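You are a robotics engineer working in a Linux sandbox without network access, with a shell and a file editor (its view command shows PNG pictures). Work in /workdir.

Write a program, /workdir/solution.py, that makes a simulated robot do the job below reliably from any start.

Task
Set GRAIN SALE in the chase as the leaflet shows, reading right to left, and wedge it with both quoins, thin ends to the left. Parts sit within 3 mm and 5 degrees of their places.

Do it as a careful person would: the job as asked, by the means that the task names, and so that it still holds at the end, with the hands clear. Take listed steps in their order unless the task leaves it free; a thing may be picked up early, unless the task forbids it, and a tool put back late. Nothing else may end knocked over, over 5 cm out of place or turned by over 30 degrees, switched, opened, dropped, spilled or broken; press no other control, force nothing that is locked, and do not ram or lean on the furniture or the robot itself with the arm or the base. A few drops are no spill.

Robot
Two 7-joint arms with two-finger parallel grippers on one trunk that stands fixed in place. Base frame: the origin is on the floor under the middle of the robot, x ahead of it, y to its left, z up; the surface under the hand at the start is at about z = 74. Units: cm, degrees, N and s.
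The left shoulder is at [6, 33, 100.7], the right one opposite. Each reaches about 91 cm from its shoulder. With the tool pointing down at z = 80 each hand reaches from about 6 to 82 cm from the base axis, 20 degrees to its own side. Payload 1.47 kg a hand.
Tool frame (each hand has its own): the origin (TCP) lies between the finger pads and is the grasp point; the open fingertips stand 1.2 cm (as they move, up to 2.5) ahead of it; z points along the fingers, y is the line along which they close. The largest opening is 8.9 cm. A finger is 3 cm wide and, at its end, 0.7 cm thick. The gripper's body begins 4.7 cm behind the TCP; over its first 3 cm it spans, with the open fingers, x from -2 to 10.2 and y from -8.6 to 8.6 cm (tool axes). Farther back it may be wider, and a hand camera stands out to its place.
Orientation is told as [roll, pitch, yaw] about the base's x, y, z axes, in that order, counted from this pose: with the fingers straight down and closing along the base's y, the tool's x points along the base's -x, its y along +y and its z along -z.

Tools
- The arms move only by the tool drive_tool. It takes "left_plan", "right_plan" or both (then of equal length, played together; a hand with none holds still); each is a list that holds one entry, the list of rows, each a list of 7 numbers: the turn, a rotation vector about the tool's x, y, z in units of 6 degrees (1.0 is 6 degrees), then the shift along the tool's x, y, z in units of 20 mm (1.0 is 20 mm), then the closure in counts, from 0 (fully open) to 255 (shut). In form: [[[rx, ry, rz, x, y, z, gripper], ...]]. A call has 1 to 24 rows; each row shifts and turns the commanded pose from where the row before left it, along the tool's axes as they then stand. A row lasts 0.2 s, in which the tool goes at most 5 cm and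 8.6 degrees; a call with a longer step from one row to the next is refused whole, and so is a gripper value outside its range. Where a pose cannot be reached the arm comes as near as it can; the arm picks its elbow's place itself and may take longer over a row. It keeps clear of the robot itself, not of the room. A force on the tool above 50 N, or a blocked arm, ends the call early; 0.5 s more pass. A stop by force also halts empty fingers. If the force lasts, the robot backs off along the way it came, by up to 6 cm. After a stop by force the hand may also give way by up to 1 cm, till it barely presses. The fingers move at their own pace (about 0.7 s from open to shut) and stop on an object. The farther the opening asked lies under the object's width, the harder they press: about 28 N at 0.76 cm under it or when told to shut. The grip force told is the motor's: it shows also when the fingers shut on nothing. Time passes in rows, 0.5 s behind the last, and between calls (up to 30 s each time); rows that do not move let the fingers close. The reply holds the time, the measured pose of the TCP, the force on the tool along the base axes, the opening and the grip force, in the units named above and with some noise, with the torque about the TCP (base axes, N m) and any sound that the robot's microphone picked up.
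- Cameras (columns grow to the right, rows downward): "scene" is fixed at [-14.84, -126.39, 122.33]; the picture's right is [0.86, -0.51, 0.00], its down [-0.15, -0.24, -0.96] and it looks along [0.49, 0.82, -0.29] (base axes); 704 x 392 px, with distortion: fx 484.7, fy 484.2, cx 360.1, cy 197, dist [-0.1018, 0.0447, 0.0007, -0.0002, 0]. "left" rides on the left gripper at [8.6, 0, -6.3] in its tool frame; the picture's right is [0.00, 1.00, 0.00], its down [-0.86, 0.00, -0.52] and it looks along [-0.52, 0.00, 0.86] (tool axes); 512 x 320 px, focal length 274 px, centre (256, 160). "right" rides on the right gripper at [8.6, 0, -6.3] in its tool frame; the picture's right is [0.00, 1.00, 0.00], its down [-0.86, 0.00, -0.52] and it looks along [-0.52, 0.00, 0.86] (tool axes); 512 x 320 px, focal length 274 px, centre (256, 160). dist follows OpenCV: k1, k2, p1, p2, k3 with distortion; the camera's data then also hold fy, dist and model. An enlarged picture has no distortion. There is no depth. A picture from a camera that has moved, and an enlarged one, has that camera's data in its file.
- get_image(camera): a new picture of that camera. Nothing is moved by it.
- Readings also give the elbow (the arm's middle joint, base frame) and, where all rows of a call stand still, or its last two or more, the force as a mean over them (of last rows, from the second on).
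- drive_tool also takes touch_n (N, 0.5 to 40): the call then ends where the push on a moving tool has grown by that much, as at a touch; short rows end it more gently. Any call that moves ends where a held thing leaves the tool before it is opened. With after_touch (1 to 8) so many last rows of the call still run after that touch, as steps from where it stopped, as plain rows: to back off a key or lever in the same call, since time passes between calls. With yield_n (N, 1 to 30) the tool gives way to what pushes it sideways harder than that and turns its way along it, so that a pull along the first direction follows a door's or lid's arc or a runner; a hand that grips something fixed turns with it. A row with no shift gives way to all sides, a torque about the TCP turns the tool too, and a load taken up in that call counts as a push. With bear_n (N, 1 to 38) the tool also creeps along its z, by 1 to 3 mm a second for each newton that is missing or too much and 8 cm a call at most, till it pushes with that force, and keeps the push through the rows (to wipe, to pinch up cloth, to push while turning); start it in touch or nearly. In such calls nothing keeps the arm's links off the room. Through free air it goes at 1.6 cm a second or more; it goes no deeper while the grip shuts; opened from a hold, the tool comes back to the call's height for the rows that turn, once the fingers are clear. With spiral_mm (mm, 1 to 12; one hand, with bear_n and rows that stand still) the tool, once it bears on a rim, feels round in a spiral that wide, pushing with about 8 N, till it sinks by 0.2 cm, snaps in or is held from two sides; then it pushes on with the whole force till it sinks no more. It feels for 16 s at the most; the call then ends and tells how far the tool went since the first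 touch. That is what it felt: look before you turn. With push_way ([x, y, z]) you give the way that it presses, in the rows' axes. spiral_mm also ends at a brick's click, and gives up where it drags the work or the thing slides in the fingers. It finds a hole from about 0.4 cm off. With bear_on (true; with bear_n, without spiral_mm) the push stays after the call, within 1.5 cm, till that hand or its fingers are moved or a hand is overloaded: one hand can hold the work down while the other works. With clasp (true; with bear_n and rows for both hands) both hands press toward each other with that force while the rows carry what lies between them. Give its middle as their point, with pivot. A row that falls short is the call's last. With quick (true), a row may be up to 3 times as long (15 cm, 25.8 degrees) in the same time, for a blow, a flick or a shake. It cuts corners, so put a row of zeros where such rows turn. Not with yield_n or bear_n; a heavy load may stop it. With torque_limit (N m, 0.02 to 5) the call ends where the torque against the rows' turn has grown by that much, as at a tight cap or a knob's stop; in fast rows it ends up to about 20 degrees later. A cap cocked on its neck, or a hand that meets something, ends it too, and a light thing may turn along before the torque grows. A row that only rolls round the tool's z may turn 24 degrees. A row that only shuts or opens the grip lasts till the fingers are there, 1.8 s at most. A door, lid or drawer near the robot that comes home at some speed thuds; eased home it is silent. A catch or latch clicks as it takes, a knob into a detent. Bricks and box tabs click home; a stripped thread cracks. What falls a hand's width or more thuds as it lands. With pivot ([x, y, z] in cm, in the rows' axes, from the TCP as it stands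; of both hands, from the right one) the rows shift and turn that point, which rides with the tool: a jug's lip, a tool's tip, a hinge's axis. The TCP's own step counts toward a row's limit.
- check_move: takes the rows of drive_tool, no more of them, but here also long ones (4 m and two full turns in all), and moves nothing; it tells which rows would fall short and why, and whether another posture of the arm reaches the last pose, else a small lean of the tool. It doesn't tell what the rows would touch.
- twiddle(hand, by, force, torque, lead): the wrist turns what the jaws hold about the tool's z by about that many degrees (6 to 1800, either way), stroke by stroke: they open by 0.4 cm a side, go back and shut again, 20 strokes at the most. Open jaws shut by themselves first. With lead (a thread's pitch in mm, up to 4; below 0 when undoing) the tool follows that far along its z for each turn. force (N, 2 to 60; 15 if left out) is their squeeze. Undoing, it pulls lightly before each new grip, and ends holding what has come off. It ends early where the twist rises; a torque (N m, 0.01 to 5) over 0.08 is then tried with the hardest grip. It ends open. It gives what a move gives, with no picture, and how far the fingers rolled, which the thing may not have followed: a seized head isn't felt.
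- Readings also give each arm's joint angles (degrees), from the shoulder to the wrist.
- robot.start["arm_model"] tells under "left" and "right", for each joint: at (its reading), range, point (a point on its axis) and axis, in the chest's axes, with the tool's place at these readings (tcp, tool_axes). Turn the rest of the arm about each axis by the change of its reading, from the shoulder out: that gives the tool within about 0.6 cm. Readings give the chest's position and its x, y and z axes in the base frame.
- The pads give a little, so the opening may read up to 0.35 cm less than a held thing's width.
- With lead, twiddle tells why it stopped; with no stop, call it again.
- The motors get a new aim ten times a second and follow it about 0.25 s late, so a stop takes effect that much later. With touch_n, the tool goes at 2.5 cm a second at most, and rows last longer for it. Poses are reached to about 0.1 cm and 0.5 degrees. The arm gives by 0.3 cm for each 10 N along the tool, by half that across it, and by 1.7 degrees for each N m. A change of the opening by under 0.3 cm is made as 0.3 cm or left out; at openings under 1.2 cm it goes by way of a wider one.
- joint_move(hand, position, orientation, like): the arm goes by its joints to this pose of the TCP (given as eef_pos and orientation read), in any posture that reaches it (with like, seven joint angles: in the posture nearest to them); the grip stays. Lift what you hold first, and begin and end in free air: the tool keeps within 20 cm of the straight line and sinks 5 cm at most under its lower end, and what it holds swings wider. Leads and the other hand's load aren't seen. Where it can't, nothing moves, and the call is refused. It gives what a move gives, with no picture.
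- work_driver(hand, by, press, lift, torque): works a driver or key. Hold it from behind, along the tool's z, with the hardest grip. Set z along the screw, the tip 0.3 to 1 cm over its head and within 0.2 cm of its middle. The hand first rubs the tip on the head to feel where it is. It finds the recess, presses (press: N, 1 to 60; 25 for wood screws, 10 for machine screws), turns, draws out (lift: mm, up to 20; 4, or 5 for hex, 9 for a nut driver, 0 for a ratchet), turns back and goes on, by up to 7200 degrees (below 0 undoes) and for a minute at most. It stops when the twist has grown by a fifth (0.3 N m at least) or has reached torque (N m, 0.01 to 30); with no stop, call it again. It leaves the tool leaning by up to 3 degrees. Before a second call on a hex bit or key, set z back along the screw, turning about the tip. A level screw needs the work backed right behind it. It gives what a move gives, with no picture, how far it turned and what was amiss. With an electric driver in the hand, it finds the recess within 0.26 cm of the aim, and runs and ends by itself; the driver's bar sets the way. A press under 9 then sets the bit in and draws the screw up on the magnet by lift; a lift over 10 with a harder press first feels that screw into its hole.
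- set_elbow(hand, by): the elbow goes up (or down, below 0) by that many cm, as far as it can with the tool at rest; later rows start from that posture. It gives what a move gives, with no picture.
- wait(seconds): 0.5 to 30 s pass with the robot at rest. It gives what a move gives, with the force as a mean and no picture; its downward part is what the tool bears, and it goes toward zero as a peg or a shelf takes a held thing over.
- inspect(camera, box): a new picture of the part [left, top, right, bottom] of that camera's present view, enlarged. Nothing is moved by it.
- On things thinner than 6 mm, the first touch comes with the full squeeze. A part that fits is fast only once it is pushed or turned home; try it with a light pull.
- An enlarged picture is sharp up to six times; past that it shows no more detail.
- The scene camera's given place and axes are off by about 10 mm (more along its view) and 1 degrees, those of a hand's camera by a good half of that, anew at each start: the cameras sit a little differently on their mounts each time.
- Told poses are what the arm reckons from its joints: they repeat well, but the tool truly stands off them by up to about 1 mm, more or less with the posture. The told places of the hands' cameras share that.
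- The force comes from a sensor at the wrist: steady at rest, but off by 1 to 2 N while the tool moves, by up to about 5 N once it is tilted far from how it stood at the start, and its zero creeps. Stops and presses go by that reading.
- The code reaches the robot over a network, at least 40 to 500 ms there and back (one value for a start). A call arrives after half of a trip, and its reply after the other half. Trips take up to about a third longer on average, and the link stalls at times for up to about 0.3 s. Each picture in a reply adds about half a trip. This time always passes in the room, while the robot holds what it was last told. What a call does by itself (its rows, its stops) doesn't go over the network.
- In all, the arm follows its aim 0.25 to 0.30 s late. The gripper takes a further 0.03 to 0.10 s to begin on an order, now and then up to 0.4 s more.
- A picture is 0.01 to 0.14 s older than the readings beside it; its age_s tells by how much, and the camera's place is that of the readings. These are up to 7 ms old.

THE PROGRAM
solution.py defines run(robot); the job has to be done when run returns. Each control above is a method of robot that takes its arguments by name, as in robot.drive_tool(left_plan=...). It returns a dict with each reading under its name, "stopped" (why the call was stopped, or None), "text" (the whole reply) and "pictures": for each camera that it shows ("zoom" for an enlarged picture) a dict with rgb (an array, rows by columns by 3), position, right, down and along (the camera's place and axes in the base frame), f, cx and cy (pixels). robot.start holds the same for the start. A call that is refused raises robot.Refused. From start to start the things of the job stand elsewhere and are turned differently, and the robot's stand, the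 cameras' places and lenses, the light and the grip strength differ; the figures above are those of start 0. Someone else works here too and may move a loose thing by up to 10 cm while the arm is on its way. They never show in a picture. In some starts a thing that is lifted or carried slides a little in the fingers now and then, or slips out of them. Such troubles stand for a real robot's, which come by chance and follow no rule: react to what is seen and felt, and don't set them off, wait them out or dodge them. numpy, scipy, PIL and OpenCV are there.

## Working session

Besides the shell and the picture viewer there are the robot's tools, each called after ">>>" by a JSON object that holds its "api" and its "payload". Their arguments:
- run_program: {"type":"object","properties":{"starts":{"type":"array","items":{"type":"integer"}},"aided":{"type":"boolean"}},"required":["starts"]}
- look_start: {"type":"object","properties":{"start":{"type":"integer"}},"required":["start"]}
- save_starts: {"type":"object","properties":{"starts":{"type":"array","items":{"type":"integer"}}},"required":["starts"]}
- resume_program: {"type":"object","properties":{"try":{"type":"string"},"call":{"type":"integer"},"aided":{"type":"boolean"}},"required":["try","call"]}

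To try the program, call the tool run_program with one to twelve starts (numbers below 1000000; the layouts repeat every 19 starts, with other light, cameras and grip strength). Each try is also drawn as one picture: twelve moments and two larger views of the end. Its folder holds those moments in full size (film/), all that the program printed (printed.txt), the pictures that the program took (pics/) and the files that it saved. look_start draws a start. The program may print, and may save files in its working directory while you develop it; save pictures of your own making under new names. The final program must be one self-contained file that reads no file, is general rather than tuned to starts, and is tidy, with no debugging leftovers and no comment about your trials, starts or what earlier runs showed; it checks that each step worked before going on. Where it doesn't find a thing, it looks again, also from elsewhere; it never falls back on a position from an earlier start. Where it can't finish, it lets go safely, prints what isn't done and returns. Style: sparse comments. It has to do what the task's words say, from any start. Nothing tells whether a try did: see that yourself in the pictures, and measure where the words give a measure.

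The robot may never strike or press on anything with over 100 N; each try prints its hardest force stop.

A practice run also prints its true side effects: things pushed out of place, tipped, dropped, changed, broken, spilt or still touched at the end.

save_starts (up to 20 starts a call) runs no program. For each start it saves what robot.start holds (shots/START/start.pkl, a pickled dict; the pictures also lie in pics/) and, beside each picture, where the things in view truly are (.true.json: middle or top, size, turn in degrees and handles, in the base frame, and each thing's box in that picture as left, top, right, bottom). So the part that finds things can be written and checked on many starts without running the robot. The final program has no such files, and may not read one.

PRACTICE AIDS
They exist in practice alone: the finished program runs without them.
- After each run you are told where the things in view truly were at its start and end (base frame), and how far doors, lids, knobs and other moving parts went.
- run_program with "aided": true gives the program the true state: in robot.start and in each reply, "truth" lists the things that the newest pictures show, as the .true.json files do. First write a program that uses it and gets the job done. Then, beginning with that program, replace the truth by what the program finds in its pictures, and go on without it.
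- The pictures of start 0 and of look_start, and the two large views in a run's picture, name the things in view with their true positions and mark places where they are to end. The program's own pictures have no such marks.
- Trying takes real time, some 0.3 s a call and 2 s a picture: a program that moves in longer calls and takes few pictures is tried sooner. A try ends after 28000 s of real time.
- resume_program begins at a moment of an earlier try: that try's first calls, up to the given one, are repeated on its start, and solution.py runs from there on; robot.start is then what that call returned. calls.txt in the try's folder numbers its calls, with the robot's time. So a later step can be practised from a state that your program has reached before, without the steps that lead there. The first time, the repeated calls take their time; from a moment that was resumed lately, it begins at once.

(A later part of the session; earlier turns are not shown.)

```bash
cd /workdir; ls -l --time-style=full-iso runs/*/printed.txt | tail -2; cat runs/006*/printed.txt runs/007*/printed.txt
```

```text
-rw-r--r-- 1 agent agent 2003 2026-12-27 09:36:56.014908294 +0000 runs/006_start0/printed.txt
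-rw-r--r-- 1 agent agent 3989 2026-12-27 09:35:58.255225414 +0000 runs/006_start5/printed.txt
dir [ 0.0523 -0.9986  0.    ] depth 0.12 thick 0.6 [-0.3, 0.4, 1.0] [0.01, -0.03, 0.01] [0.0, 0.0, 3.0]
dir [ 0.0523 -0.9986  0.    ] depth 0.4 thick 0.62 [0.1, 0.3, 0.3] [0.03, -0.02, 0.01] [0.0, 0.0, 3.0]
dir [ 0.0523 -0.9986  0.    ] depth 0.62 thick 0.64 [-0.1, 0.5, 0.4] [0.05, -0.02, 0.01] [0.4, -0.2, 3.0]
dir [ 0.0523 -0.9986  0.    ] depth 0.8 thick 1.26 [-0.2, 0.4, 0.3] [0.0, -0.04, 0.0] [0.0, 0.1, 3.0]
dir [ 0.0523 -0.9986  0.    ] depth 1.11 thick 1.29 [-0.4, 0.4, 0.3] [0.04, -0.03, 0.0] [0.0, 0.1, 3.0]
dir [-0.0523  0.9986 -0.    ] depth 0.2 thick 0.66 [-0.2, -0.9, 0.6] [0.01, -0.04, 0.01] [-0.1, 0.1, 3.1]
dir [-0.0523  0.9986 -0.    ] depth 0.46 thick 0.67 [0.1, -1.2, 0.1] [0.04, -0.01, 0.02] [0.0, -0.5, 3.0]
dir [-0.0523  0.9986 -0.    ] depth 0.57 thick 0.66 [0.3, -1.0, 0.3] [0.05, 0.02, 0.0] [-0.1, 0.2, 3.0]
dir [-0.0523  0.9986 -0.    ] depth 0.8 thick 1.31 [0.0, -1.3, 0.2] [0.07, -0.03, -0.01] [-0.1, 0.2, 3.0]
dir [-0.0523  0.9986 -0.    ] depth 1.13 thick 1.35 [0.2, -0.6, 0.0] [0.01, 0.0, 0.0] [0.3, -0.1, 3.0]
dir [0.9986 0.0523 0.    ] depth 0.17 thick 1.54 [-0.8, -0.5, 0.1] [0.07, -0.06, -0.01] [-0.1, 0.1, 3.0]
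dir [0.9986 0.0523 0.    ] depth 0.54 thick 1.57 [-0.7, -0.4, 0.4] [0.09, -0.02, 0.01] [-0.1, 0.1, 3.0]
dir [0.9986 0.0523 0.    ] depth 1.12 thick 1.54 [-0.6, -0.4, -0.1] [0.07, -0.03, -0.01] [0.3, -0.2, 3.1]
dir [-0.9986 -0.0523 -0.    ] depth 0.21 thick 1.47 [0.9, 0.1, 0.1] [0.03, -0.03, 0.0] [-0.1, 0.0, 3.1]
dir [-0.9986 -0.0523 -0.    ] depth 0.48 thick 1.47 [0.5, -0.1, 0.7] [0.02, 0.0, 0.0] [-0.1, 0.0, 3.1]
dir [-0.9986 -0.0523 -0.    ] depth 1.1 thick 1.49 [0.6, 0.2, 0.2] [-0.01, 0.0, -0.01] [-0.1, 0.0, 2.6]
bear4 t 93.6 [49.25, -16.06, 77.55] [0.2, 0.0, 3.4] F [-1.0, 4.1, -0.3] T [0.12, -0.05, 0.0] w 0.0 22.8 None
bear4 slide t 96.5 [51.1, -15.96, 77.45] [0.1, 0.2, 3.3] F [-3.2, 4.2, 0.7] T [0.1, 0.01, -0.02] w 0.0 22.7 None
bear25 t 98.7 [51.39, -17.48, 77.8] [0.6, -0.1, 3.5] F [-2.6, 11.6, 3.9] T [0.26, 0.07, -0.13] w 0.0 22.9 None
[  0.   0. -12.] 0 err [-0.05  0.    0.02] [0. 0. 0.] [41.7, -2.8, -13.6, 129.0, -0.8, 53.8, -151.4] 1.6
[0. 0. 0.] 0 err [-0.07 -0.01  0.02] [0. 0. 0.] [41.8, -2.9, -13.6, 129.1, -0.9, 53.7, -151.3] 2.7
[0. 0. 0.] 0 err [-0.07 -0.01  0.01] [0. 0. 0.] [41.8, -2.9, -13.6, 129.1, -0.9, 53.7, -151.3] 4.9
[0.05 0.   0.  ] 0 err [-0.04  0.01  0.  ] [0. 0. 0.] [41.7, -2.7, -13.7, 128.9, -0.8, 53.8, -151.4] 6.0
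[0.05 0.   0.  ] 0 err [-0.09  0.01 -0.01] [0. 0. 0.] [41.7, -2.7, -13.7, 128.9, -0.8, 53.7, -151.4] 7.1
[0.05 0.   0.  ] 0 err [ 0.01 -0.02  0.01] [0. 0. 0.] [41.7, -2.5, -13.7, 128.7, -0.7, 53.8, -151.6] 8.3
[0.05 0.   0.  ] 0 err [-0.05 -0.01  0.01] [0. 0. 0.] [41.7, -2.5, -13.7, 128.7, -0.7, 53.8, -151.6] 9.5
[-0.05  0.    0.  ] 0 err [ 0.   -0.01  0.01] [0. 0. 0.] [41.7, -2.5, -13.7, 128.7, -0.7, 53.8, -151.6] 10.6
[-0.05  0.    0.  ] 0 err [ 0.05 -0.01  0.  ] [0. 0. 0.] [41.7, -2.5, -13.7, 128.7, -0.7, 53.8, -151.6] 11.8
[-0.05  0.    0.  ] 0 err [-0.06  0.03  0.01] [0. 0. 0.] [41.7, -2.7, -13.6, 128.9, -0.8, 53.7, -151.4] 12.9
[-0.05  0.    0.  ] 0 err [0.01 0.02 0.01] [0. 0. 0.] [41.7, -2.7, -13.6, 128.9, -0.8, 53.7, -151.4] 14.3
[0.   0.05 0.  ] 0 err [ 0.01 -0.03  0.02] [0. 0. 0.] [41.7, -2.7, -13.6, 128.9, -0.8, 53.7, -151.4] 15.4
[0.   0.05 0.  ] 0 err [-0.02  0.01  0.02] [0. 0. 0.] [41.8, -2.7, -13.5, 128.9, -0.8, 53.7, -151.3] 16.6
[0.   0.05 0.  ] 0 err [-0.02 -0.05  0.01] [0. 0. 0.] [41.8, -2.7, -13.6, 128.9, -0.8, 53.7, -151.3] 17.8
[ 0.   -0.05  0.  ] 0 err [-0.02 -0.    0.01] [0. 0. 0.] [41.8, -2.7, -13.6, 128.9, -0.8, 53.7, -151.3] 18.9
[ 0.   -0.05  0.  ] 0 err [ 0.02 -0.04  0.01] [0. 0. 0.] [41.7, -2.7, -13.6, 128.9, -0.8, 53.7, -151.4] 20.1
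[ 0.   -0.05  0.  ] 0 err [0.01 0.03 0.02] [0. 0. 0.] [41.7, -2.7, -13.6, 128.9, -0.8, 53.7, -151.4] 21.2
[ 0.  0. -3.] 0 err [0.   0.01 0.03] [-0.1  0.1  0. ] [41.5, 0.1, -13.5, 131.2, 0.0, 48.8, -152.0] 22.4
[0. 0. 3.] 0 err [-0.03 -0.01 -0.02] [ 0.  -0.1  0. ] [41.3, -2.8, -13.2, 129.1, -0.8, 53.6, -151.4] 23.6
[ 0.  0. -3.] 0 err [ 0.04  0.01 -0.03] [-0.1  0.1  0. ] [41.0, 0.2, -13.0, 131.2, 0.0, 48.7, -152.0] 24.7
[0. 1. 0.] 0 err [-0.02  0.04  0.02] [-0.1  0.  -0.1] [41.5, 0.8, -12.4, 130.4, 0.2, 48.8, -150.9] 25.9
[ 0. -1.  0.] 0 err [-0.05  0.   -0.02] [0. 0. 0.] [40.8, 0.0, -12.9, 131.4, 0.0, 48.6, -152.0] 27.0
[1. 0. 0.] 0 err [-0.04 -0.01 -0.05] [ 0.   0.1 -0.1] [40.4, 1.7, -13.1, 129.5, 0.5, 49.0, -153.0] 28.2
[-1.  0.  0.] 0 err [ 0.02 -0.03 -0.01] [0. 0. 0.] [40.7, 0.0, -12.7, 131.4, 0.0, 48.6, -152.1] 29.3
[0. 0. 0.] 0.2 err [ 0.02 -0.04 -0.03] [ 0.   0.  -0.2] [40.7, 0.1, -12.8, 131.4, 0.0, 48.6, -152.1] 30.5
[0. 0. 0.] 0.2 err [ 0.02 -0.05 -0.03] [0.  0.  0.1] [40.7, 0.1, -12.8, 131.4, 0.0, 48.6, -152.6] 31.6
[0. 0. 0.] 0.2 err [ 0.02 -0.05 -0.03] [ 0.   0.  -0.1] [40.7, 0.1, -12.8, 131.4, 0.0, 48.6, -152.6] 32.8
[0. 0. 0.] -0.2 err [ 0.02 -0.05 -0.03] [0.  0.  0.1] [40.7, 0.1, -12.8, 131.4, 0.0, 48.6, -152.6] 33.9
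[0. 0. 0.] -0.2 err [ 0.02 -0.05 -0.03] [0.  0.  0.3] [40.7, 0.1, -12.8, 131.4, 0.0, 48.6, -152.6] 35.1
[0. 0. 0.] -0.2 err [ 0.02 -0.04 -0.03] [ 0.  0. -0.] [40.6, 0.1, -12.7, 131.4, 0.0, 48.6, -152.1] 36.2
[0. 0. 0.] -45 err [ 0.02 -0.04 -0.04] [-0.1 -0.  -0. ] [39.7, 0.1, -11.8, 131.3, -0.1, 48.7, -107.1] 38.4
[0. 0. 0.] 45 err [ 0.03 -0.04 -0.04] [0.  0.  0.3] [38.8, 0.1, -10.9, 131.4, -0.1, 48.5, -152.3] 40.6
[10. 10.  0.] 0 err [-0.02  0.03 -0.06] [-0.2  0.1  0.1] [42.0, 24.7, -11.5, 98.6, 5.5, 57.4, -151.6] 42.5
[ 0.  0. -1.] 0 err [-0.04  0.01 -0.01] [-0.1 -0.   0.1] [41.8, 25.2, -11.2, 99.4, 5.7, 55.9, -151.7] 43.7
[8. 0. 0.] 0 err [-0.05 -0.01 -0.05] [-0.1  0.1  0.2] [35.3, 39.3, -9.9, 77.0, 7.0, 64.3, -155.7] 45.3
[ 0.  0. -1.] 0 err [0.02 0.01 0.07] [ 0.  -0.1  0.1] [35.2, 39.8, -9.8, 77.7, 6.9, 63.0, -155.6] 46.4
[4. 0. 0.] 0 err [ 0.02 -0.07  0.  ] [-0.1 -0.   0.1] [31.8, 48.9, -8.9, 62.2, 7.1, 69.5, -156.8] 47.8
[0. 0. 1.] 0 err [ 0.02 -0.04 -0.06] [-0.1 -0.   0.1] [33.0, 48.8, -11.1, 61.2, 8.8, 70.8, -157.4] 49.1cat: 'runs/007*/printed.txt': No such file or directory
```

```bash
cd /workdir/runs/006_start0; python3 -c "
import pickle,cv2,numpy as np
L=pickle.load(open('log.pkl','rb'))
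z=[l['pic']['rgb'][::-1,::-1] for l in L]
cv2.imwrite('/tmp/a.png',np.vstack([np.hstack(z[:2]),np.hstack(z[2:4])])[...,::-1])
"
```

```text
(no output)
```

View /tmp/a.png

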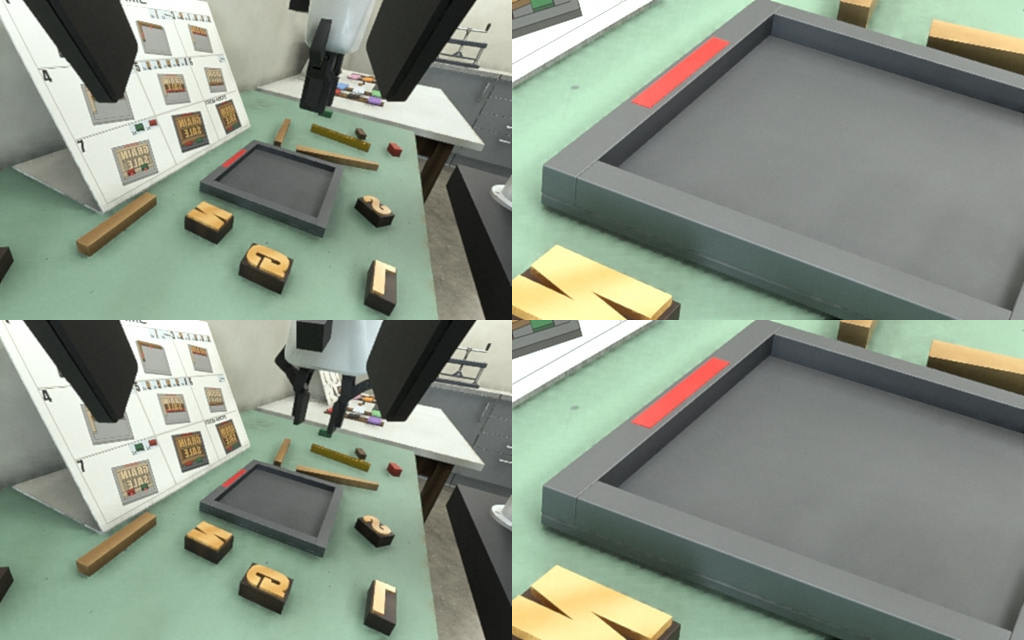

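```bash
cd /workdir; cat > dev/arm0.py <<'E'
import numpy as np, cv2, pickle, re
from scipy.spatial.transform import Rotation as Rot
DOWN=np.diag([-1.,1,-1])
def rot(axis,a): return Rot.from_euler(axis,a,degrees=True).as_matrix()
def tool_axes(yaw,tilt=0.): return rot('z',yaw)@rot('y',tilt)@DOWN
def wrap(a): return (a+180)%360-180
def tip(w): return 2.54-5.47+np.sqrt(5.47**2-((w-1.8)/2)**2)
LOG=[]
class Arm:
    def __init__(s,robot,name):
        s.robot,s.name=robot,name; s.side=1 if name=='left' else -1
        s.shoulder=np.array([6,33.*s.side,100.7]); s.r=robot.start
        s.p,s.R=s.measured(); s.yaw=s.r[name+'_orientation'][2]; s.tilt=0.; s.opening=8.9
    def measured(s):
        return np.array(s.r[s.name+'_eef_pos'],float),rot('xyz',s.r[s.name+'_orientation'])@DOWN
    def unwind(s,p,yaw):
        az=np.degrees(np.arctan2(p[1]-s.shoulder[1],p[0]-s.shoulder[0]))
        return az+s.side*((s.side*(yaw-az)+5)%360-5)
    def go(s,p=None,yaw=None,tilt=None,opening=None,step=4.5,turn=8.4,hold=0,d=None,**kw):
        p=s.p.copy() if p is None else np.array(p,float)
        if d is not None: p=p+d
        yaw=s.yaw if yaw is None else s.unwind(p,yaw); tilt=s.tilt if tilt is None else tilt
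        if opening is not None: s.opening=opening
        g=float(np.clip(255*(1-s.opening/8.9),0,255))
        ang=np.hypot(yaw-s.yaw,tilt-s.tilt)
        if ang>40: turn=20; kw['quick']=True
        n=int(max(1,np.ceil(np.linalg.norm(p-s.p)/step-1e-6),np.ceil(ang/turn)))
        P=[(s.p+(p-s.p)*k/n,tool_axes(s.yaw+(yaw-s.yaw)*k/n,s.tilt+(tilt-s.tilt)*k/n)) for k in range(1,n+1)]
        P+=[P[-1]]*hold
        for i in range(0,len(P),24):
            rows=[];q,Q=s.p,s.R
            for a,A in P[i:i+24]:
                rows.append([float(v) for v in [*Rot.from_matrix(Q.T@A).as_rotvec(degrees=True)/6,*(Q.T@(a-q)/2),g]]); q,Q=a,A
            s.r=s.robot.drive_tool(**{s.name+'_plan':[rows]},**kw)
            m,M=s.measured()
            if s.r['stopped']:
                u=(q-s.p)/max(np.linalg.norm(q-s.p),1e-6); s.p=s.p+u*((m-s.p)@u); break
            s.p,s.R=q,Q
            e=np.linalg.norm(m-q); ea=np.degrees(Rot.from_matrix(Q.T@M).magnitude())
            if e>.2 or ea>1: print('short',s.name,np.round(q,1),round(yaw),tilt,round(e,2),round(ea,1),s.r[s.name+'_joint angles'],s.r['text'].split('\n')[-1][:200])
        s.yaw,s.tilt=yaw,tilt
        return s.r['stopped']
    def pic(s,tag,box=None):
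        r=s.robot.get_image(camera=s.name) if box is None else s.robot.inspect(camera=s.name,box=box)
        p=dict(list(r['pictures'].values())[0]); p['tag']=tag; p['hand']=s.name; p['tcp'],p['R']=s.measured(); p['w']=s.r[s.name+'_gripper_width']; p['j']=s.r[s.name+'_joint angles']
        LOG.append(p); return p
    def park(s):
        s.go([s.p[0],s.p[1],max(s.p[2],92)]); s.go([34,s.side*42,100],s.side*90,0)
def save(extra=None): pickle.dump((LOG,extra),open('log.pkl','wb'))
E
cat > dev/e3.py <<'E'
def run(robot):
    T=robot.start['truth']
    if isinstance(T,dict): T=T.get('things',T)
    c=np.array(T[0]['centre'])
    A={n:Arm(robot,n) for n in('left','right')}
    A['right'].park()
    for n in('left','right'):
        a=A[n]
        for y in (48,28,8):
            a.go([55,a.side*(y+4),104],a.side*90,31,opening=8.9,hold=1); a.pic('survey')
        r=c[:2]-a.shoulder[:2]; d=np.linalg.norm(r); az=np.degrees(np.arctan2(r[1],r[0])); r/=d
        q=a.shoulder[:2]+r*min(d-3,63)
        for dy,z,sh in((30,93,0),(120,93,0),(210,93,0),(300,93,0),(330,85,-4)):
            a.go([*(q+r*sh),z],az+a.side*dy,0,hold=1); a.pic('cal'); print(n,dy,a.r[n+'_joint angles'],a.r['time'])
        for t in T[1:]:
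            p=np.array(t['centre'])
            if (p[1]>0)!=(a.side>0): continue
            r=p[:2]-a.shoulder[:2]; d=np.linalg.norm(r); az=np.degrees(np.arctan2(r[1],r[0])); r/=d
            yaw=t['yaw']+(90 if 'short' in t['name'] else 0)
            if abs(wrap(yaw))>90: yaw+=180
            if d>67: yaw=az+a.side*20; p[:2]=a.shoulder[:2]+r*67
            a.go([p[0],p[1],85],yaw,0,hold=1); a.pic(t['name'])
            if c[0]==48.9 and ('letter' in t['name']):
                a.go([p[0]-4.1*-np.cos(np.radians(yaw)),p[1]+4.1*np.sin(np.radians(yaw)),88],yaw,31,hold=1); a.pic('top '+t['name'],[256-74,160-46,256+74,160+46]); a.go(tilt=0)
        if c[0]==48.9:
            if n=='left': L=[('Lshoulder',(31.3+1.3,4.8+.6),91),('Lshoulder2',(31.3-1.3,4.8+.6),91)]
            else: L=[('red',(30.4,-40.45),0),('green',(51.7,-56.7),0),('quad',(39.9,-46.9),0),('rule',(44.3,-38.2),0),('foot',(42.2,-25.1),0),('table',(50,-48),0)]
            for nm,p,yaw in L:
                a.go([*p,85],yaw,0,hold=1,opening=8.9); a.pic(nm)
                if nm in('red','green','rule','foot','quad'):
                    a.go(yaw=yaw-120,hold=1); a.pic(nm); a.go(yaw=yaw-240,hold=1); a.pic(nm)
                a.go([*p,79.2],opening=0,step=1.5,hold=1)
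                a.go(d=[0,0,-3],step=.125,touch_n=2); print(nm,a.measured()[0][2]-76.44); a.go(d=[0,0,6])
        a.park()
    save(T)
E
cat dev/arm0.py dev/e3.py > solution.py
```

```text
(no output)
```

>>> {"api": "run_program", "payload": {"starts": [0,1,15,17], "aided": true}}

```text
start 0: the program ran to its end; ended at 254 s after 155 calls; force stops 0; side effects: none; picture: runs/007_start0/film.png
truly, at the start (base frame, cm): steel chase middle [48.9, -8.6, 75.0], turned -87.0 degrees; long furniture stick middle [57.0, -31.5, 74.8], turned -77.0 degrees; short furniture stick middle [61.2, 12.7, 74.8], turned -175.0 degrees; brass rule middle [44.3, -38.2, 75.2], turned 169.0 degrees; wooden g letter middle [43.0, 9.5, 75.2], turned -87.0 degrees; wooden r letter middle [36.2, 20.2, 75.2], turned 102.0 degrees; wooden a letter middle [64.9, 25.2, 75.2], turned -138.0 degrees; wooden i letter middle [48.7, 25.6, 75.2], turned 112.0 degrees; wooden n letter middle [52.2, 7.1, 75.2], turned -90.0 degrees; blank quad middle [39.9, -46.9, 74.8], turned 21.0 degrees; wooden s letter middle [33.3, -9.7, 75.2], turned -131.0 degrees; wooden a letter middle [59.9, 33.6, 75.2], turned 155.0 degrees; wooden l letter middle [31.3, 4.8, 75.2], turned 1.0 degrees; wooden e letter middle [40.4, 32.2, 75.2], turned -155.0 degrees; blank quad middle [72.5, -34.1, 74.8], turned -95.0 degrees; tapered foot stick middle [42.2, -25.1, 74.8], turned -167.0 degrees
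truly, at the end (base frame, cm): steel chase middle [48.9, -8.6, 75.0], turned -87.0 degrees; long furniture stick middle [57.0, -31.5, 74.8], turned -77.0 degrees; short furniture stick middle [58.3, 12.7, 74.8], turned 156.0 degrees; brass rule middle [44.3, -38.2, 75.2], turned 169.0 degrees; wooden g letter middle [43.0, 9.5, 75.2], turned -87.0 degrees; wooden r letter middle [36.2, 20.2, 75.2], turned 102.0 degrees; wooden i letter middle [48.7, 25.6, 75.2], turned 112.0 degrees; wooden n letter middle [52.1, 10.4, 75.2], turned -41.0 degrees; blank quad middle [39.8, -46.9, 74.8], turned 21.0 degrees; wooden s letter middle [33.3, -9.7, 75.2], turned -131.0 degrees; wooden a letter middle [59.9, 33.6, 75.2], turned 155.0 degrees; wooden l letter middle [27.4, 3.1, 75.2], turned 110.0 degrees; wooden e letter middle [40.4, 32.2, 75.2], turned -155.0 degrees; blank quad middle [72.5, -34.0, 74.8], turned -93.0 degrees; tapered foot stick middle [42.2, -25.1, 74.8], turned -167.0 degrees; red quoin middle [31.0, -40.9, 75.0], turned 111.0 degrees
30.4, -53.3, -81.6, 142.2, -60.7, 63.2, -0.1] chest axes: [[1.0, 0.0, 0.0001], [0.0, 1.0, -0.0001], [-0.0001, 0.0001, 1.0]]
short left [30.   5.4 85. ] 91 0 0.1 3.3 [128.7, -52.9, -78.0, 145.6, -59.4, 63.0, 2.3] chest axes: [[1.0, 0.0, 0.0], [0.0, 1.0, 0.0], [0.0, 0.0, 1.0]]
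short left [30.   5.4 79.2] 91 0 0.34 3.4 [135.9, -51.3, -91.3, 146.3, -68.4, 54.9, 6.3] chest axes: [[1.0, 0.0, 0.0], [0.0, 1.0, 0.0], [0.0, 0.0, 1.0]]
Lshoulder2 2.25
short left [30.   5.4 84.7] 91 0 0.02 3.4 [128.7, -52.3, -78.4, 145.8, -59.4, 62.2, 2.2] chest axes: [[1.0, 0.0, 0.0], [0.0, 1.0, 0.0], [0.0, 0.0, 1.0]]
short left [30.   5.4 92. ] 91 0 0.34 3.4 [124.1, -54.6, -65.0, 141.4, -50.2, 72.9, -0.9] chest axes: [[1.0, 0.0, 0.0], [0.0, 1.0, 0.0], [0.0, 0.0, 1.0]]
short left [ 34.  42. 100.] 90 0 2.13 3.7 [72.7, -90.9, -49.8, 139.0, -55.7, 112.9, -50.7] chest axes: [[1.0, 0.0001, 0.0], [-0.0001, 1.0, 0.0], [0.0, 0.0, 1.0]]
right 30 [127.5, -32.7, -87.5, 119.7, -35.9, 66.7, -123.2] 117.2
right 120 [129.4, -10.2, -97.0, 121.3, -11.7, 58.3, -51.1] 119.9
right 210 [139.6, -3.6, -109.2, 121.9, -3.9, 57.0, 33.1] 122.5
right 300 [144.5, -3.0, -114.2, 121.9, -3.0, 57.0, 122.2] 125.2
right 330 [143.1, -4.0, -113.3, 136.2, -5.3, 42.5, 154.2] 127.6
short right [ 72.5 -34.1  85. ] -275 0 1.05 0.6 [10.6, 45.9, -19.1, 71.2, 15.1, 64.7, 85.8] chest axes: [[1.0, -0.0001, 0.0006], [0.0001, 1.0, 0.0001], [-0.0006, -0.0001, 1.0]]
short right [ 30.4 -40.4  85. ] -360 0 0.23 0.2 [-33.5, -36.4, 19.1, 168.1, 15.4, 47.7, 151.7] chest axes: [[1.0, 0.0, 0.0], [0.0, 1.0, 0.0], [0.0, 0.0, 1.0]]
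red 2.1000000000000085
short right [ 51.7 -56.7  85. ] -240 0 0.2 0.4 [-36.4, 16.9, 9.3, 116.2, -3.7, 47.4, 35.4] chest axes: [[1.0, 0.0, 0.0], [0.0, 1.0, 0.0], [0.0, 0.0, 1.0]]
green 2.0900000000000034
short right [ 51.7 -56.7  84.5] -240 0 0.2 0.2 [-35.5, 17.2, 8.4, 116.5, -3.4, 46.6, 35.1] chest axes: [[1.0, 0.0, 0.0], [0.0, 1.0, 0.0001], [0.0, -0.0001, 1.0]]
short right [ 39.9 -46.9  79.2] -240 0 0.21 0.3 [-15.6, 0.2, -6.8, 150.5, 0.3, 29.5, 37.6] chest axes: [[1.0, 0.0, 0.0], [0.0, 1.0, 0.0], [0.0, 0.0, 1.0]]
quad 1.5799999999999983
rule 2.3400000000000034
foot 1.5900000000000034
table 0.010000000000005116
short right [ 50.  -48.   82.4] -360 0 0.22 0.1 [-17.1, 11.1, -1.9, 129.0, 0.7, 40.0, 160.6] chest axes: [[1.0, 0.0, 0.0], [0.0, 1.0, 0.0], [0.0, 0.0, 1.0]]
short right [ 50. -48.  92.] -360 0 0.21 0.1 [-16.5, 1.8, -2.4, 123.0, 0.2, 55.2, 161.0] chest axes: [[1.0, 0.0, 0.0], [0.0, 1.0, 0.0], [0.0, 0.0, 1.0]]

start 1: the program ran to its end; ended at 111 s after 68 calls; force stops 0; side effects: none; picture: runs/007_start1/film.png
truly, at the start (base frame, cm): steel chase middle [64.5, -3.7, 75.0], turned -101.0 degrees; long furniture stick middle [73.0, -43.6, 74.8], turned -25.0 degrees; short furniture stick middle [60.7, 18.5, 74.8], turned -19.0 degrees; brass rule middle [89.5, -32.7, 75.2], turned -163.0 degrees; wooden g letter middle [46.6, 0.1, 75.2], turned 109.0 degrees; wooden r letter middle [50.6, 41.9, 75.2], turned 132.0 degrees; wooden a letter middle [44.9, 9.9, 75.2], turned -90.0 degrees; wooden i letter middle [80.6, 32.6, 75.2], turned 117.0 degrees; wooden n letter middle [70.1, 19.4, 75.2], turned 52.0 degrees; blank quad middle [67.0, -52.3, 74.8], turned 155.0 degrees; wooden s letter middle [51.8, 18.8, 75.2], turned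 56.0 degrees; wooden a letter middle [77.2, 44.9, 75.2], turned -142.0 degrees; wooden l letter middle [89.1, 25.6, 75.2], turned 128.0 degrees; wooden e letter middle [56.2, 32.9, 75.2], turned 108.0 degrees; blank quad middle [54.1, -29.4, 74.8], turned 6.0 degrees; tapered foot stick middle [46.6, -15.8, 74.8], turned 103.0 degrees
truly, at the end (base frame, cm): steel chase middle [64.5, -3.7, 75.0], turned -101.0 degrees; long furniture stick middle [73.0, -43.6, 74.8], turned -25.0 degrees; short furniture stick middle [60.7, 18.5, 74.8], turned -19.0 degrees; brass rule middle [89.5, -32.7, 75.2], turned -163.0 degrees; wooden g letter middle [46.6, 0.1, 75.2], turned 109.0 degrees; wooden r letter middle [50.6, 41.9, 75.2], turned 132.0 degrees; wooden a letter middle [44.9, 9.9, 75.2], turned -90.0 degrees; wooden i letter middle [80.6, 32.6, 75.2], turned 117.0 degrees; wooden n letter middle [70.1, 19.4, 75.2], turned 52.0 degrees; blank quad middle [67.0, -52.3, 74.8], turned 155.0 degrees; wooden s letter middle [51.8, 18.8, 75.2], turned 56.0 degrees; wooden a letter middle [77.2, 44.9, 75.2], turned -142.0 degrees; wooden l letter middle [89.1, 25.6, 75.2], turned 128.0 degrees; wooden e letter middle [56.2, 32.9, 75.2], turned 108.0 degrees; blank quad middle [54.1, -29.4, 74.8], turned 6.0 degrees; red quoin middle [47.8, -34.1, 75.0], turned -165.0 degrees
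left 30 [175.0, -49.4, -118.6, 73.8, -42.5, 80.6, -128.6] 15.1
left 120 [175.4, -48.4, -120.2, 74.3, -41.1, 79.6, -38.8] 17.8
left 210 [175.7, -47.8, -121.2, 74.3, -40.0, 79.1, 50.8] 20.5
left 300 [175.5, -47.9, -120.9, 74.5, -40.4, 79.0, 140.8] 23.2
left 330 [170.1, -44.0, -125.2, 93.7, -39.6, 63.7, 174.0] 25.7
right 30 [20.9, 32.8, 7.9, 78.2, -4.4, 69.6, -147.7] 78.7
right 120 [32.3, 32.4, -8.1, 78.7, 4.9, 69.2, -62.5] 81.3
right 210 [41.6, 34.1, -21.1, 78.0, 12.5, 70.5, 23.0] 84.0
right 300 [52.5, 37.2, -37.1, 78.3, 22.6, 71.8, 107.4] 86.6
right 330 [61.5, 36.8, -43.2, 96.4, 28.9, 58.6, 131.8] 89.2

start 15: the program ran to its end; ended at 77 s after 68 calls; force stops 0; side effects: none; picture: runs/007_start15/film.png
truly, at the start (base frame, cm): steel chase middle [65.3, 11.1, 75.0], turned 78.0 degrees; long furniture stick middle [75.6, -28.6, 74.8], turned 177.0 degrees; short furniture stick middle [51.9, 63.0, 74.8], turned -71.0 degrees; brass rule middle [73.6, -11.1, 75.2], turned -113.0 degrees; wooden g letter middle [50.5, 45.7, 75.2], turned 174.0 degrees; wooden r letter middle [76.6, 61.4, 75.2], turned -164.0 degrees; wooden a letter middle [74.0, 42.6, 75.2], turned 79.0 degrees; wooden i letter middle [62.6, 41.8, 75.2], turned -103.0 degrees; wooden n letter middle [70.0, 34.7, 75.2], turned -101.0 degrees; blank quad middle [47.5, 11.8, 74.8], turned 4.0 degrees; wooden s letter middle [77.5, 53.9, 75.2], turned 138.0 degrees; wooden a letter middle [59.3, 51.5, 75.2], turned 122.0 degrees; wooden l letter middle [61.7, 28.3, 75.2], turned 5.0 degrees; wooden e letter middle [45.2, 23.0, 75.2], turned -11.0 degrees; blank quad middle [49.8, -19.5, 74.8], turned -86.0 degrees; tapered foot stick middle [51.7, -10.6, 74.8],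 turned 156.0 degrees
truly, at the end (base frame, cm): steel chase middle [65.3, 11.1, 75.0], turned 78.0 degrees; long furniture stick middle [75.6, -28.6, 74.8], turned 177.0 degrees; short furniture stick middle [51.9, 63.0, 74.8], turned -71.0 degrees; brass rule middle [73.6, -11.1, 75.2], turned -113.0 degrees; wooden g letter middle [50.5, 45.7, 75.2], turned 174.0 degrees; wooden r letter middle [76.6, 61.4, 75.2], turned -164.0 degrees; wooden a letter middle [74.0, 42.6, 75.2], turned 79.0 degrees; wooden i letter middle [62.6, 41.8, 75.2], turned -103.0 degrees; wooden n letter middle [70.0, 34.7, 75.2], turned -101.0 degrees; blank quad middle [47.5, 11.8, 74.8], turned 4.0 degrees; wooden s letter middle [77.5, 53.9, 75.2], turned 138.0 degrees; wooden a letter middle [59.3, 51.5, 75.2], turned 122.0 degrees; wooden l letter middle [61.7, 28.3, 75.2], turned 5.0 degrees; wooden e letter middle [45.2, 23.0, 75.2], turned -11.0 degrees; blank quad middle [49.8, -19.5, 74.8], turned -86.0 degrees; tapered foot stick middle [51.7, -10.6, 74.8], turned 156.0 degrees
es: [[1.0, 0.0, 0.0], [0.0, 1.0, 0.0], [0.0, 0.0, 1.0]]
left 330 [-86.8, -115.3, 64.0, 132.8, 88.0, 116.3, 175.5] 16.5
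short left [51.9 63.  85. ] 379 0 41.37 15.6 [-86.4, -115.1, 64.1, 133.7, 87.7, 116.5, 175.4] chest axes: [[1.0, 0.0, 0.0], [0.0, 1.0, 0.0], [0.0, 0.0, 1.0]]
short left [50.5 45.7 85. ] 354 0 39.57 16.3 [-81.6, -112.6, 64.7, 114.6, 93.9, 114.8, 175.4] chest axes: [[1.0, -0.0001, 0.0], [0.0001, 1.0, 0.0], [0.0, 0.0, 1.0]]
short left [68.2 58.  85. ] 42 0 36.94 16.2 [-105.3, -79.1, 83.1, 99.6, 72.5, 86.5, -151.5] chest axes: [[1.0, 0.0, 0.0], [0.0, 1.0, 0.0], [0.0, 0.0, 1.0]]
short left [72.3 42.4 85. ] 28 0 34.9 16.4 [-120.4, -79.7, 89.9, 60.2, 72.5, 90.0, -140.4] chest axes: [[1.0, -0.0001, 0.0], [0.0001, 1.0, 0.0], [0.0, 0.0, 1.0]]
short left [62.6 41.8 85. ] 77 0 36.9 16.3 [-98.2, -83.4, 84.5, 86.6, 75.5, 89.8, -96.1] chest axes: [[1.0, 0.0, 0.0], [0.0, 1.0, 0.0], [0.0, 0.0, 1.0]]
short left [70.  34.7 85. ] 79 0 34.96 16.0 [-126.6, -81.9, 89.7, 40.3, 75.7, 93.4, -76.3] chest axes: [[1.0, 0.0, 0.0], [0.0, 1.0, 0.0], [0.0, 0.0, 1.0]]
short left [47.5 11.8 85. ] 4 0 27.93 53.5 [-125.8, -83.8, 93.3, 21.6, 74.6, 94.8, -91.6] chest axes: [[1.0, -0.0001, 0.0], [0.0001, 1.0, 0.0], [0.0, 0.0, 1.0]]
short left [70.3 51.8 85. ] 36 0 36.0 53.6 [-79.4, -92.1, 71.8, 142.8, 73.9, 92.9, -134.7] chest axes: [[1.0, 0.0001, 0.0001], [-0.0001, 1.0, 0.0001], [-0.0001, -0.0001, 1.0]]
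short left [59.3 51.5 85. ] 302 0 38.82 53.5 [-50.0, -73.4, 75.1, 150.5, 62.7, 74.8, 154.6] chest axes: [[1.0, 0.0, 0.0], [0.0, 1.0, 0.0], [0.0, 0.0, 1.0]]
short left [61.7 28.3 85. ] 5 0 20.79 53.5 [-111.8, -30.8, 135.9, 105.6, 13.8, 51.5, -102.5] chest axes: [[1.0, 0.0, 0.0001], [0.0, 1.0, 0.0], [-0.0001, 0.0, 1.0]]
short left [45.2 23.  85. ] -11 0 31.32 53.4 [-107.1, -41.3, 145.3, 90.4, 14.7, 57.2, -101.9] chest axes: [[1.0, 0.0, 0.0], [0.0, 1.0, 0.0], [0.0, 0.0, 1.0]]
short left [45.2 23.  92. ] -11 0 32.18 53.4 [-104.8, -37.2, 142.3, 85.4, 13.1, 66.3, -100.9] chest axes: [[1.0, 0.0, -0.0001], [0.0, 1.0, 0.0001], [0.0001, -0.0001, 1.0]]
short left [ 34.  42. 100.] 90 0 49.9 53.5 [-54.6, -3.8, 119.6, 115.7, -5.3, 67.9, 29.6] chest axes: [[1.0, 0.0, 0.0], [0.0, 1.0, 0.0], [0.0, 0.0, 1.0]]
right 30 [29.3, 34.2, 10.4, 76.1, -6.1, 70.2, -146.7] 55.6
right 120 [31.2, 33.9, 7.7, 76.2, -4.7, 70.3, -57.2] 57.5
right 210 [29.1, 34.0, 10.8, 76.3, -6.5, 70.2, 33.6] 59.4
right 300 [30.9, 33.9, 8.2, 76.2, -4.9, 70.3, 122.9] 61.3
right 330 [26.5, 30.4, 12.2, 95.9, -7.6, 54.6, 155.0] 63.0

start 17: the program ran to its end; ended at 80 s after 68 calls; force stops 0; side effects: none; picture: runs/007_start17/film.png
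truly, at the start (base frame, cm): steel chase middle [52.7, 1.0, 75.0], turned -10.0 degrees; long furniture stick middle [81.7, -27.4, 74.8], turned 59.0 degrees; short furniture stick middle [83.4, 37.9, 74.8], turned -128.0 degrees; brass rule middle [51.0, -23.5, 75.2], turned -5.0 degrees; wooden g letter middle [70.1, 31.6, 75.2], turned 171.0 degrees; wooden r letter middle [65.9, 44.0, 75.2], turned -170.0 degrees; wooden a letter middle [53.5, 33.9, 75.2], turned 71.0 degrees; wooden i letter middle [46.2, 33.7, 75.2], turned 6.0 degrees; wooden n letter middle [69.7, -4.8, 75.2], turned 75.0 degrees; blank quad middle [73.1, -16.8, 74.8], turned -87.0 degrees; wooden s letter middle [77.7, 56.3, 75.2], turned 82.0 degrees; wooden a letter middle [49.7, 25.9, 75.2], turned 18.0 degrees; wooden l letter middle [67.1, 24.1, 75.2], turned -121.0 degrees; wooden e letter middle [55.8, 43.6, 75.2], turned 18.0 degrees; blank quad middle [64.8, -43.1, 74.8], turned 106.0 degrees; tapered foot stick middle [48.8, -37.0, 74.8], turned 104.0 degrees
truly, at the end (base frame, cm): steel chase middle [52.7, 1.0, 75.0], turned -10.0 degrees; long furniture stick middle [81.7, -27.4, 74.8], turned 59.0 degrees; short furniture stick middle [83.4, 37.9, 74.8], turned -128.0 degrees; brass rule middle [51.0, -23.5, 75.2], turned -5.0 degrees; wooden g letter middle [70.1, 31.6, 75.2], turned 171.0 degrees; wooden r letter middle [65.9, 44.0, 75.2], turned -170.0 degrees; wooden a letter middle [53.5, 33.9, 75.2], turned 71.0 degrees; wooden i letter middle [46.2, 33.7, 75.2], turned 6.0 degrees; wooden n letter middle [69.7, -4.8, 75.2], turned 75.0 degrees; blank quad middle [73.1, -16.8, 74.8], turned -87.0 degrees; wooden a letter middle [49.7, 25.9, 75.2], turned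 18.0 degrees; wooden l letter middle [67.1, 24.1, 75.2], turned -121.0 degrees; wooden e letter middle [55.8, 43.6, 75.2], turned 18.0 degrees; blank quad middle [64.8, -43.1, 74.8], turned 106.0 degrees; tapered foot stick middle [48.8, -37.0, 74.8], turned 104.0 degrees; red quoin middle [62.6, -30.0, 75.0], turned -159.0 degrees
left 30 [46.2, 14.9, -13.0, 104.7, 3.9, 60.9, -152.9] 11.2
left 120 [55.5, 15.6, -23.3, 105.0, 7.2, 60.7, -65.1] 13.2
left 210 [65.7, 17.3, -34.9, 104.8, 11.4, 61.4, 22.3] 15.1
left 300 [76.8, 20.5, -48.0, 104.5, 17.2, 62.5, 108.0] 17.1
left 330 [84.3, 22.2, -53.1, 119.4, 23.7, 49.4, 133.2] 18.8
right 30 [158.1, -40.8, -104.9, 99.2, -41.1, 73.4, -123.3] 55.8
right 120 [164.4, -30.6, -117.3, 100.4, -29.2, 67.5, -40.3] 57.8
right 210 [163.7, -30.8, -116.5, 100.7, -29.7, 67.4, 49.8] 59.7
right 300 [165.5, -28.8, -119.5, 101.1, -27.2, 66.1, 138.4] 61.7
right 330 [165.5, -25.7, -125.3, 116.5, -26.9, 51.4, 168.8] 63.4
```

```bash
cd /workdir; ls -l --time-style=full-iso runs/007*/printed.txt
```

```text
-rw-r--r-- 1 agent agent 5967 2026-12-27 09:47:09.786767055 +0000 runs/007_start0/printed.txt
-rw-r--r-- 1 agent agent  609 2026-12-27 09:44:37.901864446 +0000 runs/007_start1/printed.txt
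-rw-r--r-- 1 agent agent 3961 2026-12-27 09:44:22.345865145 +0000 runs/007_start15/printed.txt
-rw-r--r-- 1 agent agent  620 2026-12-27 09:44:16.597865403 +0000 runs/007_start17/printed.txt
```

```bash
cd /workdir; cut -c1-125 runs/007_start0/printed.txt | head -28; echo; cut -c1-125 runs/007_start15/printed.txt | head -14; python3 -c "
import pickle
for s in (0,15,1,17):
    L,T=pickle.load(open(f'runs/007_start{s}/log.pkl','rb'))
    st=pickle.load(open(f'shots/{s}/start.pkl','rb'))
    print(s,st['left_joint angles'],st['right_joint angles'])
    for p in L:
        if p['tag']=='survey' : print('  ',p['hand'],p['tcp'],p['j'])
"
```

```text
left 30 [52.6, 20.8, -9.8, 96.3, 3.7, 63.3, -152.4] 14.4
left 120 [62.5, 21.8, -21.7, 96.4, 9.1, 63.6, -66.1] 17.0
left 210 [73.5, 24.1, -35.0, 96.3, 15.1, 64.4, 20.1] 19.6
left 300 [84.9, 29.2, -50.3, 95.4, 24.2, 67.1, 104.3] 22.1
left 330 [93.1, 30.8, -55.0, 111.3, 31.3, 54.3, 128.5] 24.6
short left [67.9 27.9 88. ] 42 31 0.39 2.0 [162.0, -77.9, -100.5, 28.9, -50.4, 112.4, -121.4] chest axes: [[1.0, -0.0001, 0.0
short left [67.9 27.9 88. ] 42 0 0.36 2.0 [137.7, -65.9, -98.5, 82.8, -66.9, 84.7, -100.1] chest axes: [[1.0, 0.0, 0.0001], [
short left [48.7 25.6 85. ] 292 0 0.78 2.1 [112.1, -17.5, -100.9, 135.0, -27.7, 43.6, 143.0] chest axes: [[1.0, 0.0, 0.0], [0
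short left [50.2 21.8 88. ] 292 31 0.85 1.9 [158.8, -32.4, -124.1, 105.4, -43.5, 88.6, 163.1] chest axes: [[1.0, -0.0001, 0.0
short left [50.2 21.8 88. ] 292 0 0.84 1.8 [119.6, -17.5, -102.1, 128.4, -24.8, 49.6, 145.3] chest axes: [[1.0, 0.0001, -0.00
short left [52.2  7.1 85. ] 270 0 1.15 1.8 [156.5, -36.9, -118.7, 110.9, -41.3, 56.8, 147.5] chest axes: [[1.0, -0.0001, 0.0]
short left [52.2  3.  88. ] 270 31 1.72 3.9 [175.3, -67.7, -97.8, 82.5, -75.4, 111.8, 164.4] chest axes: [[1.0, 0.0, -0.0001]
short left [52.2  3.  88. ] 270 0 1.61 3.9 [148.8, -77.0, -84.7, 105.2, -76.7, 87.7, 164.8] chest axes: [[1.0, 0.0001, 0.0001
short left [59.9 33.6 85. ] 335 0 3.33 3.8 [130.1, -36.5, -126.6, 111.1, -33.9, 49.1, 175.1] chest axes: [[1.0, 0.0, 0.0], [0
short left [63.6 31.9 88. ] 335 31 3.23 4.0 [166.6, -60.4, -141.3, 51.8, -35.4, 105.2, 171.1] chest axes: [[1.0, 0.0, -0.0001
short left [63.6 31.9 88. ] 335 0 3.14 3.7 [137.0, -38.0, -128.6, 100.9, -31.2, 55.7, 174.5] chest axes: [[1.0, 0.0001, 0.000
short left [31.3  4.8 85. ] 1 0 2.34 3.9 [134.3, -68.3, -82.6, 143.7, -73.1, 73.6, -81.7] chest axes: [[1.0, 0.0, 0.0], [0.0,
short left [35.4  4.9 88. ] 1 31 2.3 4.0 [142.0, -77.0, -86.9, 116.5, -47.1, 89.4, -102.8] chest axes: [[1.0, 0.0, 0.0], [0.0
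short left [35.4  4.9 88. ] 1 0 2.27 3.9 [133.4, -67.2, -79.8, 137.3, -68.6, 76.4, -88.3] chest axes: [[1.0, 0.0, -0.0001], [
short left [40.4 32.2 85. ] 25 0 3.82 3.9 [83.0, -76.9, -82.8, 148.3, -75.8, 78.9, -104.1] chest axes: [[1.0, 0.0001, 0.0], [
short left [44.1 33.9 88. ] 25 31 3.87 3.8 [102.3, -77.3, -88.4, 114.0, -48.7, 98.5, -119.0] chest axes: [[1.0, -0.0001, 0.0]
short left [44.1 33.9 88. ] 25 0 3.82 3.9 [86.3, -74.8, -80.0, 140.1, -71.3, 81.0, -108.4] chest axes: [[1.0, 0.0, 0.0], [0.0
short left [32.6  5.4 85. ] 91 0 2.37 3.7 [131.0, -53.2, -84.6, 143.8, -64.1, 60.6, 1.9] chest axes: [[1.0, -0.0001, 0.0], [0
short left [32.6  5.4 79.2] 91 0 0.8 3.3 [137.7, -53.7, -94.5, 142.5, -69.9, 56.3, 3.9] chest axes: [[1.0, 0.0, 0.0005], [0.0
Lshoulder 2.1000000000000085
short left [32.6  5.4 84.5] 91 0 0.08 3.3 [130.4, -53.3, -81.6, 142.2, -60.7, 63.2, -0.1] chest axes: [[1.0, 0.0, 0.0001], [0
short left [30.   5.4 85. ] 91 0 0.1 3.3 [128.7, -52.9, -78.0, 145.6, -59.4, 63.0, 2.3] chest axes: [[1.0, 0.0, 0.0], [0.0, 1
short left [30.   5.4 79.2] 91 0 0.34 3.4 [135.9, -51.3, -91.3, 146.3, -68.4, 54.9, 6.3] chest axes: [[1.0, 0.0, 0.0], [0.0, 

short left [ 55.  52. 104.] 90 31 3.96 32.3 [-163.4, -80.5, 55.5, 75.7, 86.5, 146.3, 175.3] chest axes: [[1.0, 0.0, 0.0], [0.
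short left [ 55.  32. 104.] 90 31 13.15 32.4 [-133.5, -98.8, 45.0, 113.0, 73.0, 155.0, 166.9] chest axes: [[1.0, 0.0, 0.0], [
short left [ 55.  12. 104.] 90 31 21.76 32.4 [-115.4, -103.2, 44.4, 125.1, 70.5, 155.0, 175.4] chest axes: [[1.0, 0.0, 0.0], 
short left [62.5 12.1 93. ] 10 0 20.61 32.1 [-79.2, -98.1, 72.3, 133.2, 79.0, 99.2, 126.0] chest axes: [[1.0, 0.0, -0.0001], 
left 30 [-79.2, -98.1, 72.3, 133.2, 79.0, 99.2, 126.0] 12.2
short left [62.5 12.1 93. ] 100 0 20.61 70.0 [-86.6, -115.6, 63.9, 132.8, 88.2, 116.3, 175.5] chest axes: [[1.0, 0.0, 0.0], [
left 120 [-86.6, -115.6, 63.9, 132.8, 88.2, 116.3, 175.5] 13.8
short left [62.5 12.1 93. ] 190 0 20.69 159.5 [-86.6, -115.4, 64.0, 132.9, 88.1, 116.3, 175.1] chest axes: [[1.0, 0.0, 0.0], 
left 210 [-86.6, -115.4, 64.0, 132.9, 88.1, 116.3, 175.1] 14.7
short left [62.5 12.1 93. ] 280 0 20.65 111.4 [-86.9, -115.2, 63.8, 132.7, 87.9, 116.3, 175.4] chest axes: [[1.0, 0.0, 0.0], 
left 300 [-86.9, -115.2, 63.8, 132.7, 87.9, 116.3, 175.4] 15.6
short left [58.7 13.5 85. ] 310 0 15.9 81.6 [-86.8, -115.3, 64.0, 132.8, 88.0, 116.3, 175.5] chest axes: [[1.0, 0.0, 0.0], [0
left 330 [-86.8, -115.3, 64.0, 132.8, 88.0, 116.3, 175.5] 16.5
short left [51.9 63.  85. ] 379 0 41.37 15.6 [-86.4, -115.1, 64.1, 133.7, 87.7, 116.5, 175.4] chest axes: [[1.0, 0.0, 0.0], [
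0 [44.0, -17.6, -7.3, 118.0, -2.3, 79.5, -142.5] [76.7, -38.1, -44.8, 125.5, -25.9, 84.2, -138.5]
   left [ 55.06  51.98 104.  ] [-4.6, 27.5, -40.4, 76.1, 40.1, 104.3, -132.7]
   left [ 55.    31.91 103.96] [21.4, 6.6, -36.2, 101.9, 34.0, 83.3, -112.5]
   left [ 54.99  11.94 104.02] [33.4, 4.7, -22.8, 105.3, 35.1, 68.2, -92.2]
   right [ 55.   -52.06 103.97] [99.1, -44.3, -104.0, 78.4, -12.0, 93.7, -98.4]
   right [ 54.96 -31.99 103.97] [94.5, -32.8, -89.8, 103.8, -2.0, 74.0, -85.5]
   right [ 55.   -12.02 103.96] [116.3, -27.0, -91.9, 107.2, 2.1, 59.7, -69.6]
15 [-37.0, -8.5, 22.4, 118.5, 3.5, 69.4, 163.8] [44.9, -5.6, -2.2, 105.4, -0.1, 80.2, -137.1]
   left [ 52.75  48.95 102.84] [-163.4, -80.5, 55.5, 75.7, 86.5, 146.3, 175.3]
   left [42.72 32.01 99.3 ] [-133.5, -98.8, 45.0, 113.0, 73.0, 155.0, 166.9]
   left [37.85 23.71 97.51] [-115.4, -103.2, 44.4, 125.1, 70.5, 155.0, 175.4]
   right [ 55.01 -52.   104.01] [-1.9, 28.6, -44.8, 76.0, 41.8, 105.4, -133.8]
   right [ 55.02 -32.01 104.03] [22.3, 6.8, -37.4, 101.7, 34.1, 83.6, -112.4]
   right [ 55.01 -11.95 104.05] [34.3, 4.8, -23.9, 105.1, 35.2, 68.5, -92.1]
1 [92.1, -27.4, -67.4, 118.6, -26.2, 74.2, -145.2] [14.6, -2.4, 3.1, 117.5, 0.1, 64.9, -162.3]
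   left [ 54.97  52.06 103.91] [102.9, -36.8, -115.1, 78.9, -2.7, 92.4, -104.6]
   left [ 54.99  32.04 104.  ] [97.3, -19.2, -100.2, 103.5, 12.6, 75.2, -96.6]
   left [ 55.    12.02 104.  ] [119.3, -16.4, -100.0, 106.9, 15.4, 61.2, -79.0]
   right [ 54.96 -51.98 103.98] [-16.3, 23.9, -23.0, 77.1, 33.0, 100.6, -128.7]
   right [ 54.98 -32.08 103.94] [0.3, 5.5, -14.0, 102.2, 31.8, 82.1, -111.0]
   right [ 55.02 -11.95 104.01] [13.0, 4.3, -1.7, 105.5, 33.5, 67.4, -91.1]
17 [38.1, -19.7, -15.8, 127.6, -5.6, 71.5, -155.0] [83.3, -17.1, -50.3, 116.8, -13.6, 74.7, -142.1]
   left [ 54.98  52.02 104.02] [-3.9, 27.4, -41.2, 76.4, 40.1, 104.2, -132.9]
   left [ 54.96  31.94 104.  ] [21.9, 6.4, -36.7, 102.0, 33.8, 83.2, -112.3]
   left [ 54.97  11.96 104.06] [33.9, 4.6, -23.3, 105.3, 34.9, 68.3, -92.0]
   right [ 54.99 -52.02 103.95] [99.0, -43.9, -104.4, 78.8, -11.5, 93.3, -98.6]
   right [ 54.92 -31.99 103.98] [94.1, -32.2, -89.9, 104.1, -1.3, 73.8, -86.1]
   right [ 54.98 -11.99 103.97] [116.2, -25.3, -92.5, 107.4, 4.1, 59.6, -71.0]
```

```bash
cd /workdir; python3 -c "
import pickle,cv2,numpy as np
rows=[]
for s in (1,17):
    L,T=pickle.load(open(f'runs/007_start{s}/log.pkl','rb'))
    z=[p['rgb'] for p in L if p['tag']=='survey']
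    rows+=[np.hstack(z[:3]),np.hstack(z[3:])]
cv2.imwrite('/tmp/a.png',np.vstack(rows)[...,::-1])
L,T=pickle.load(open(f'runs/007_start0/log.pkl','rb'))
z=[p['rgb'] for p in L if p['tag'].startswith('top')]
print([p['tag'] for p in L if p['tag'].startswith('top')])
cv2.imwrite('/tmp/b.png',np.vstack([np.hstack(z[i:i+3]) for i in (0,3,6)])[...,::-1])
"
```

```text
['top wooden g letter', 'top wooden r letter', 'top wooden a letter', 'top wooden i letter', 'top wooden n letter', 'top wooden a letter', 'top wooden l letter', 'top wooden e letter', 'top wooden s letter']
```

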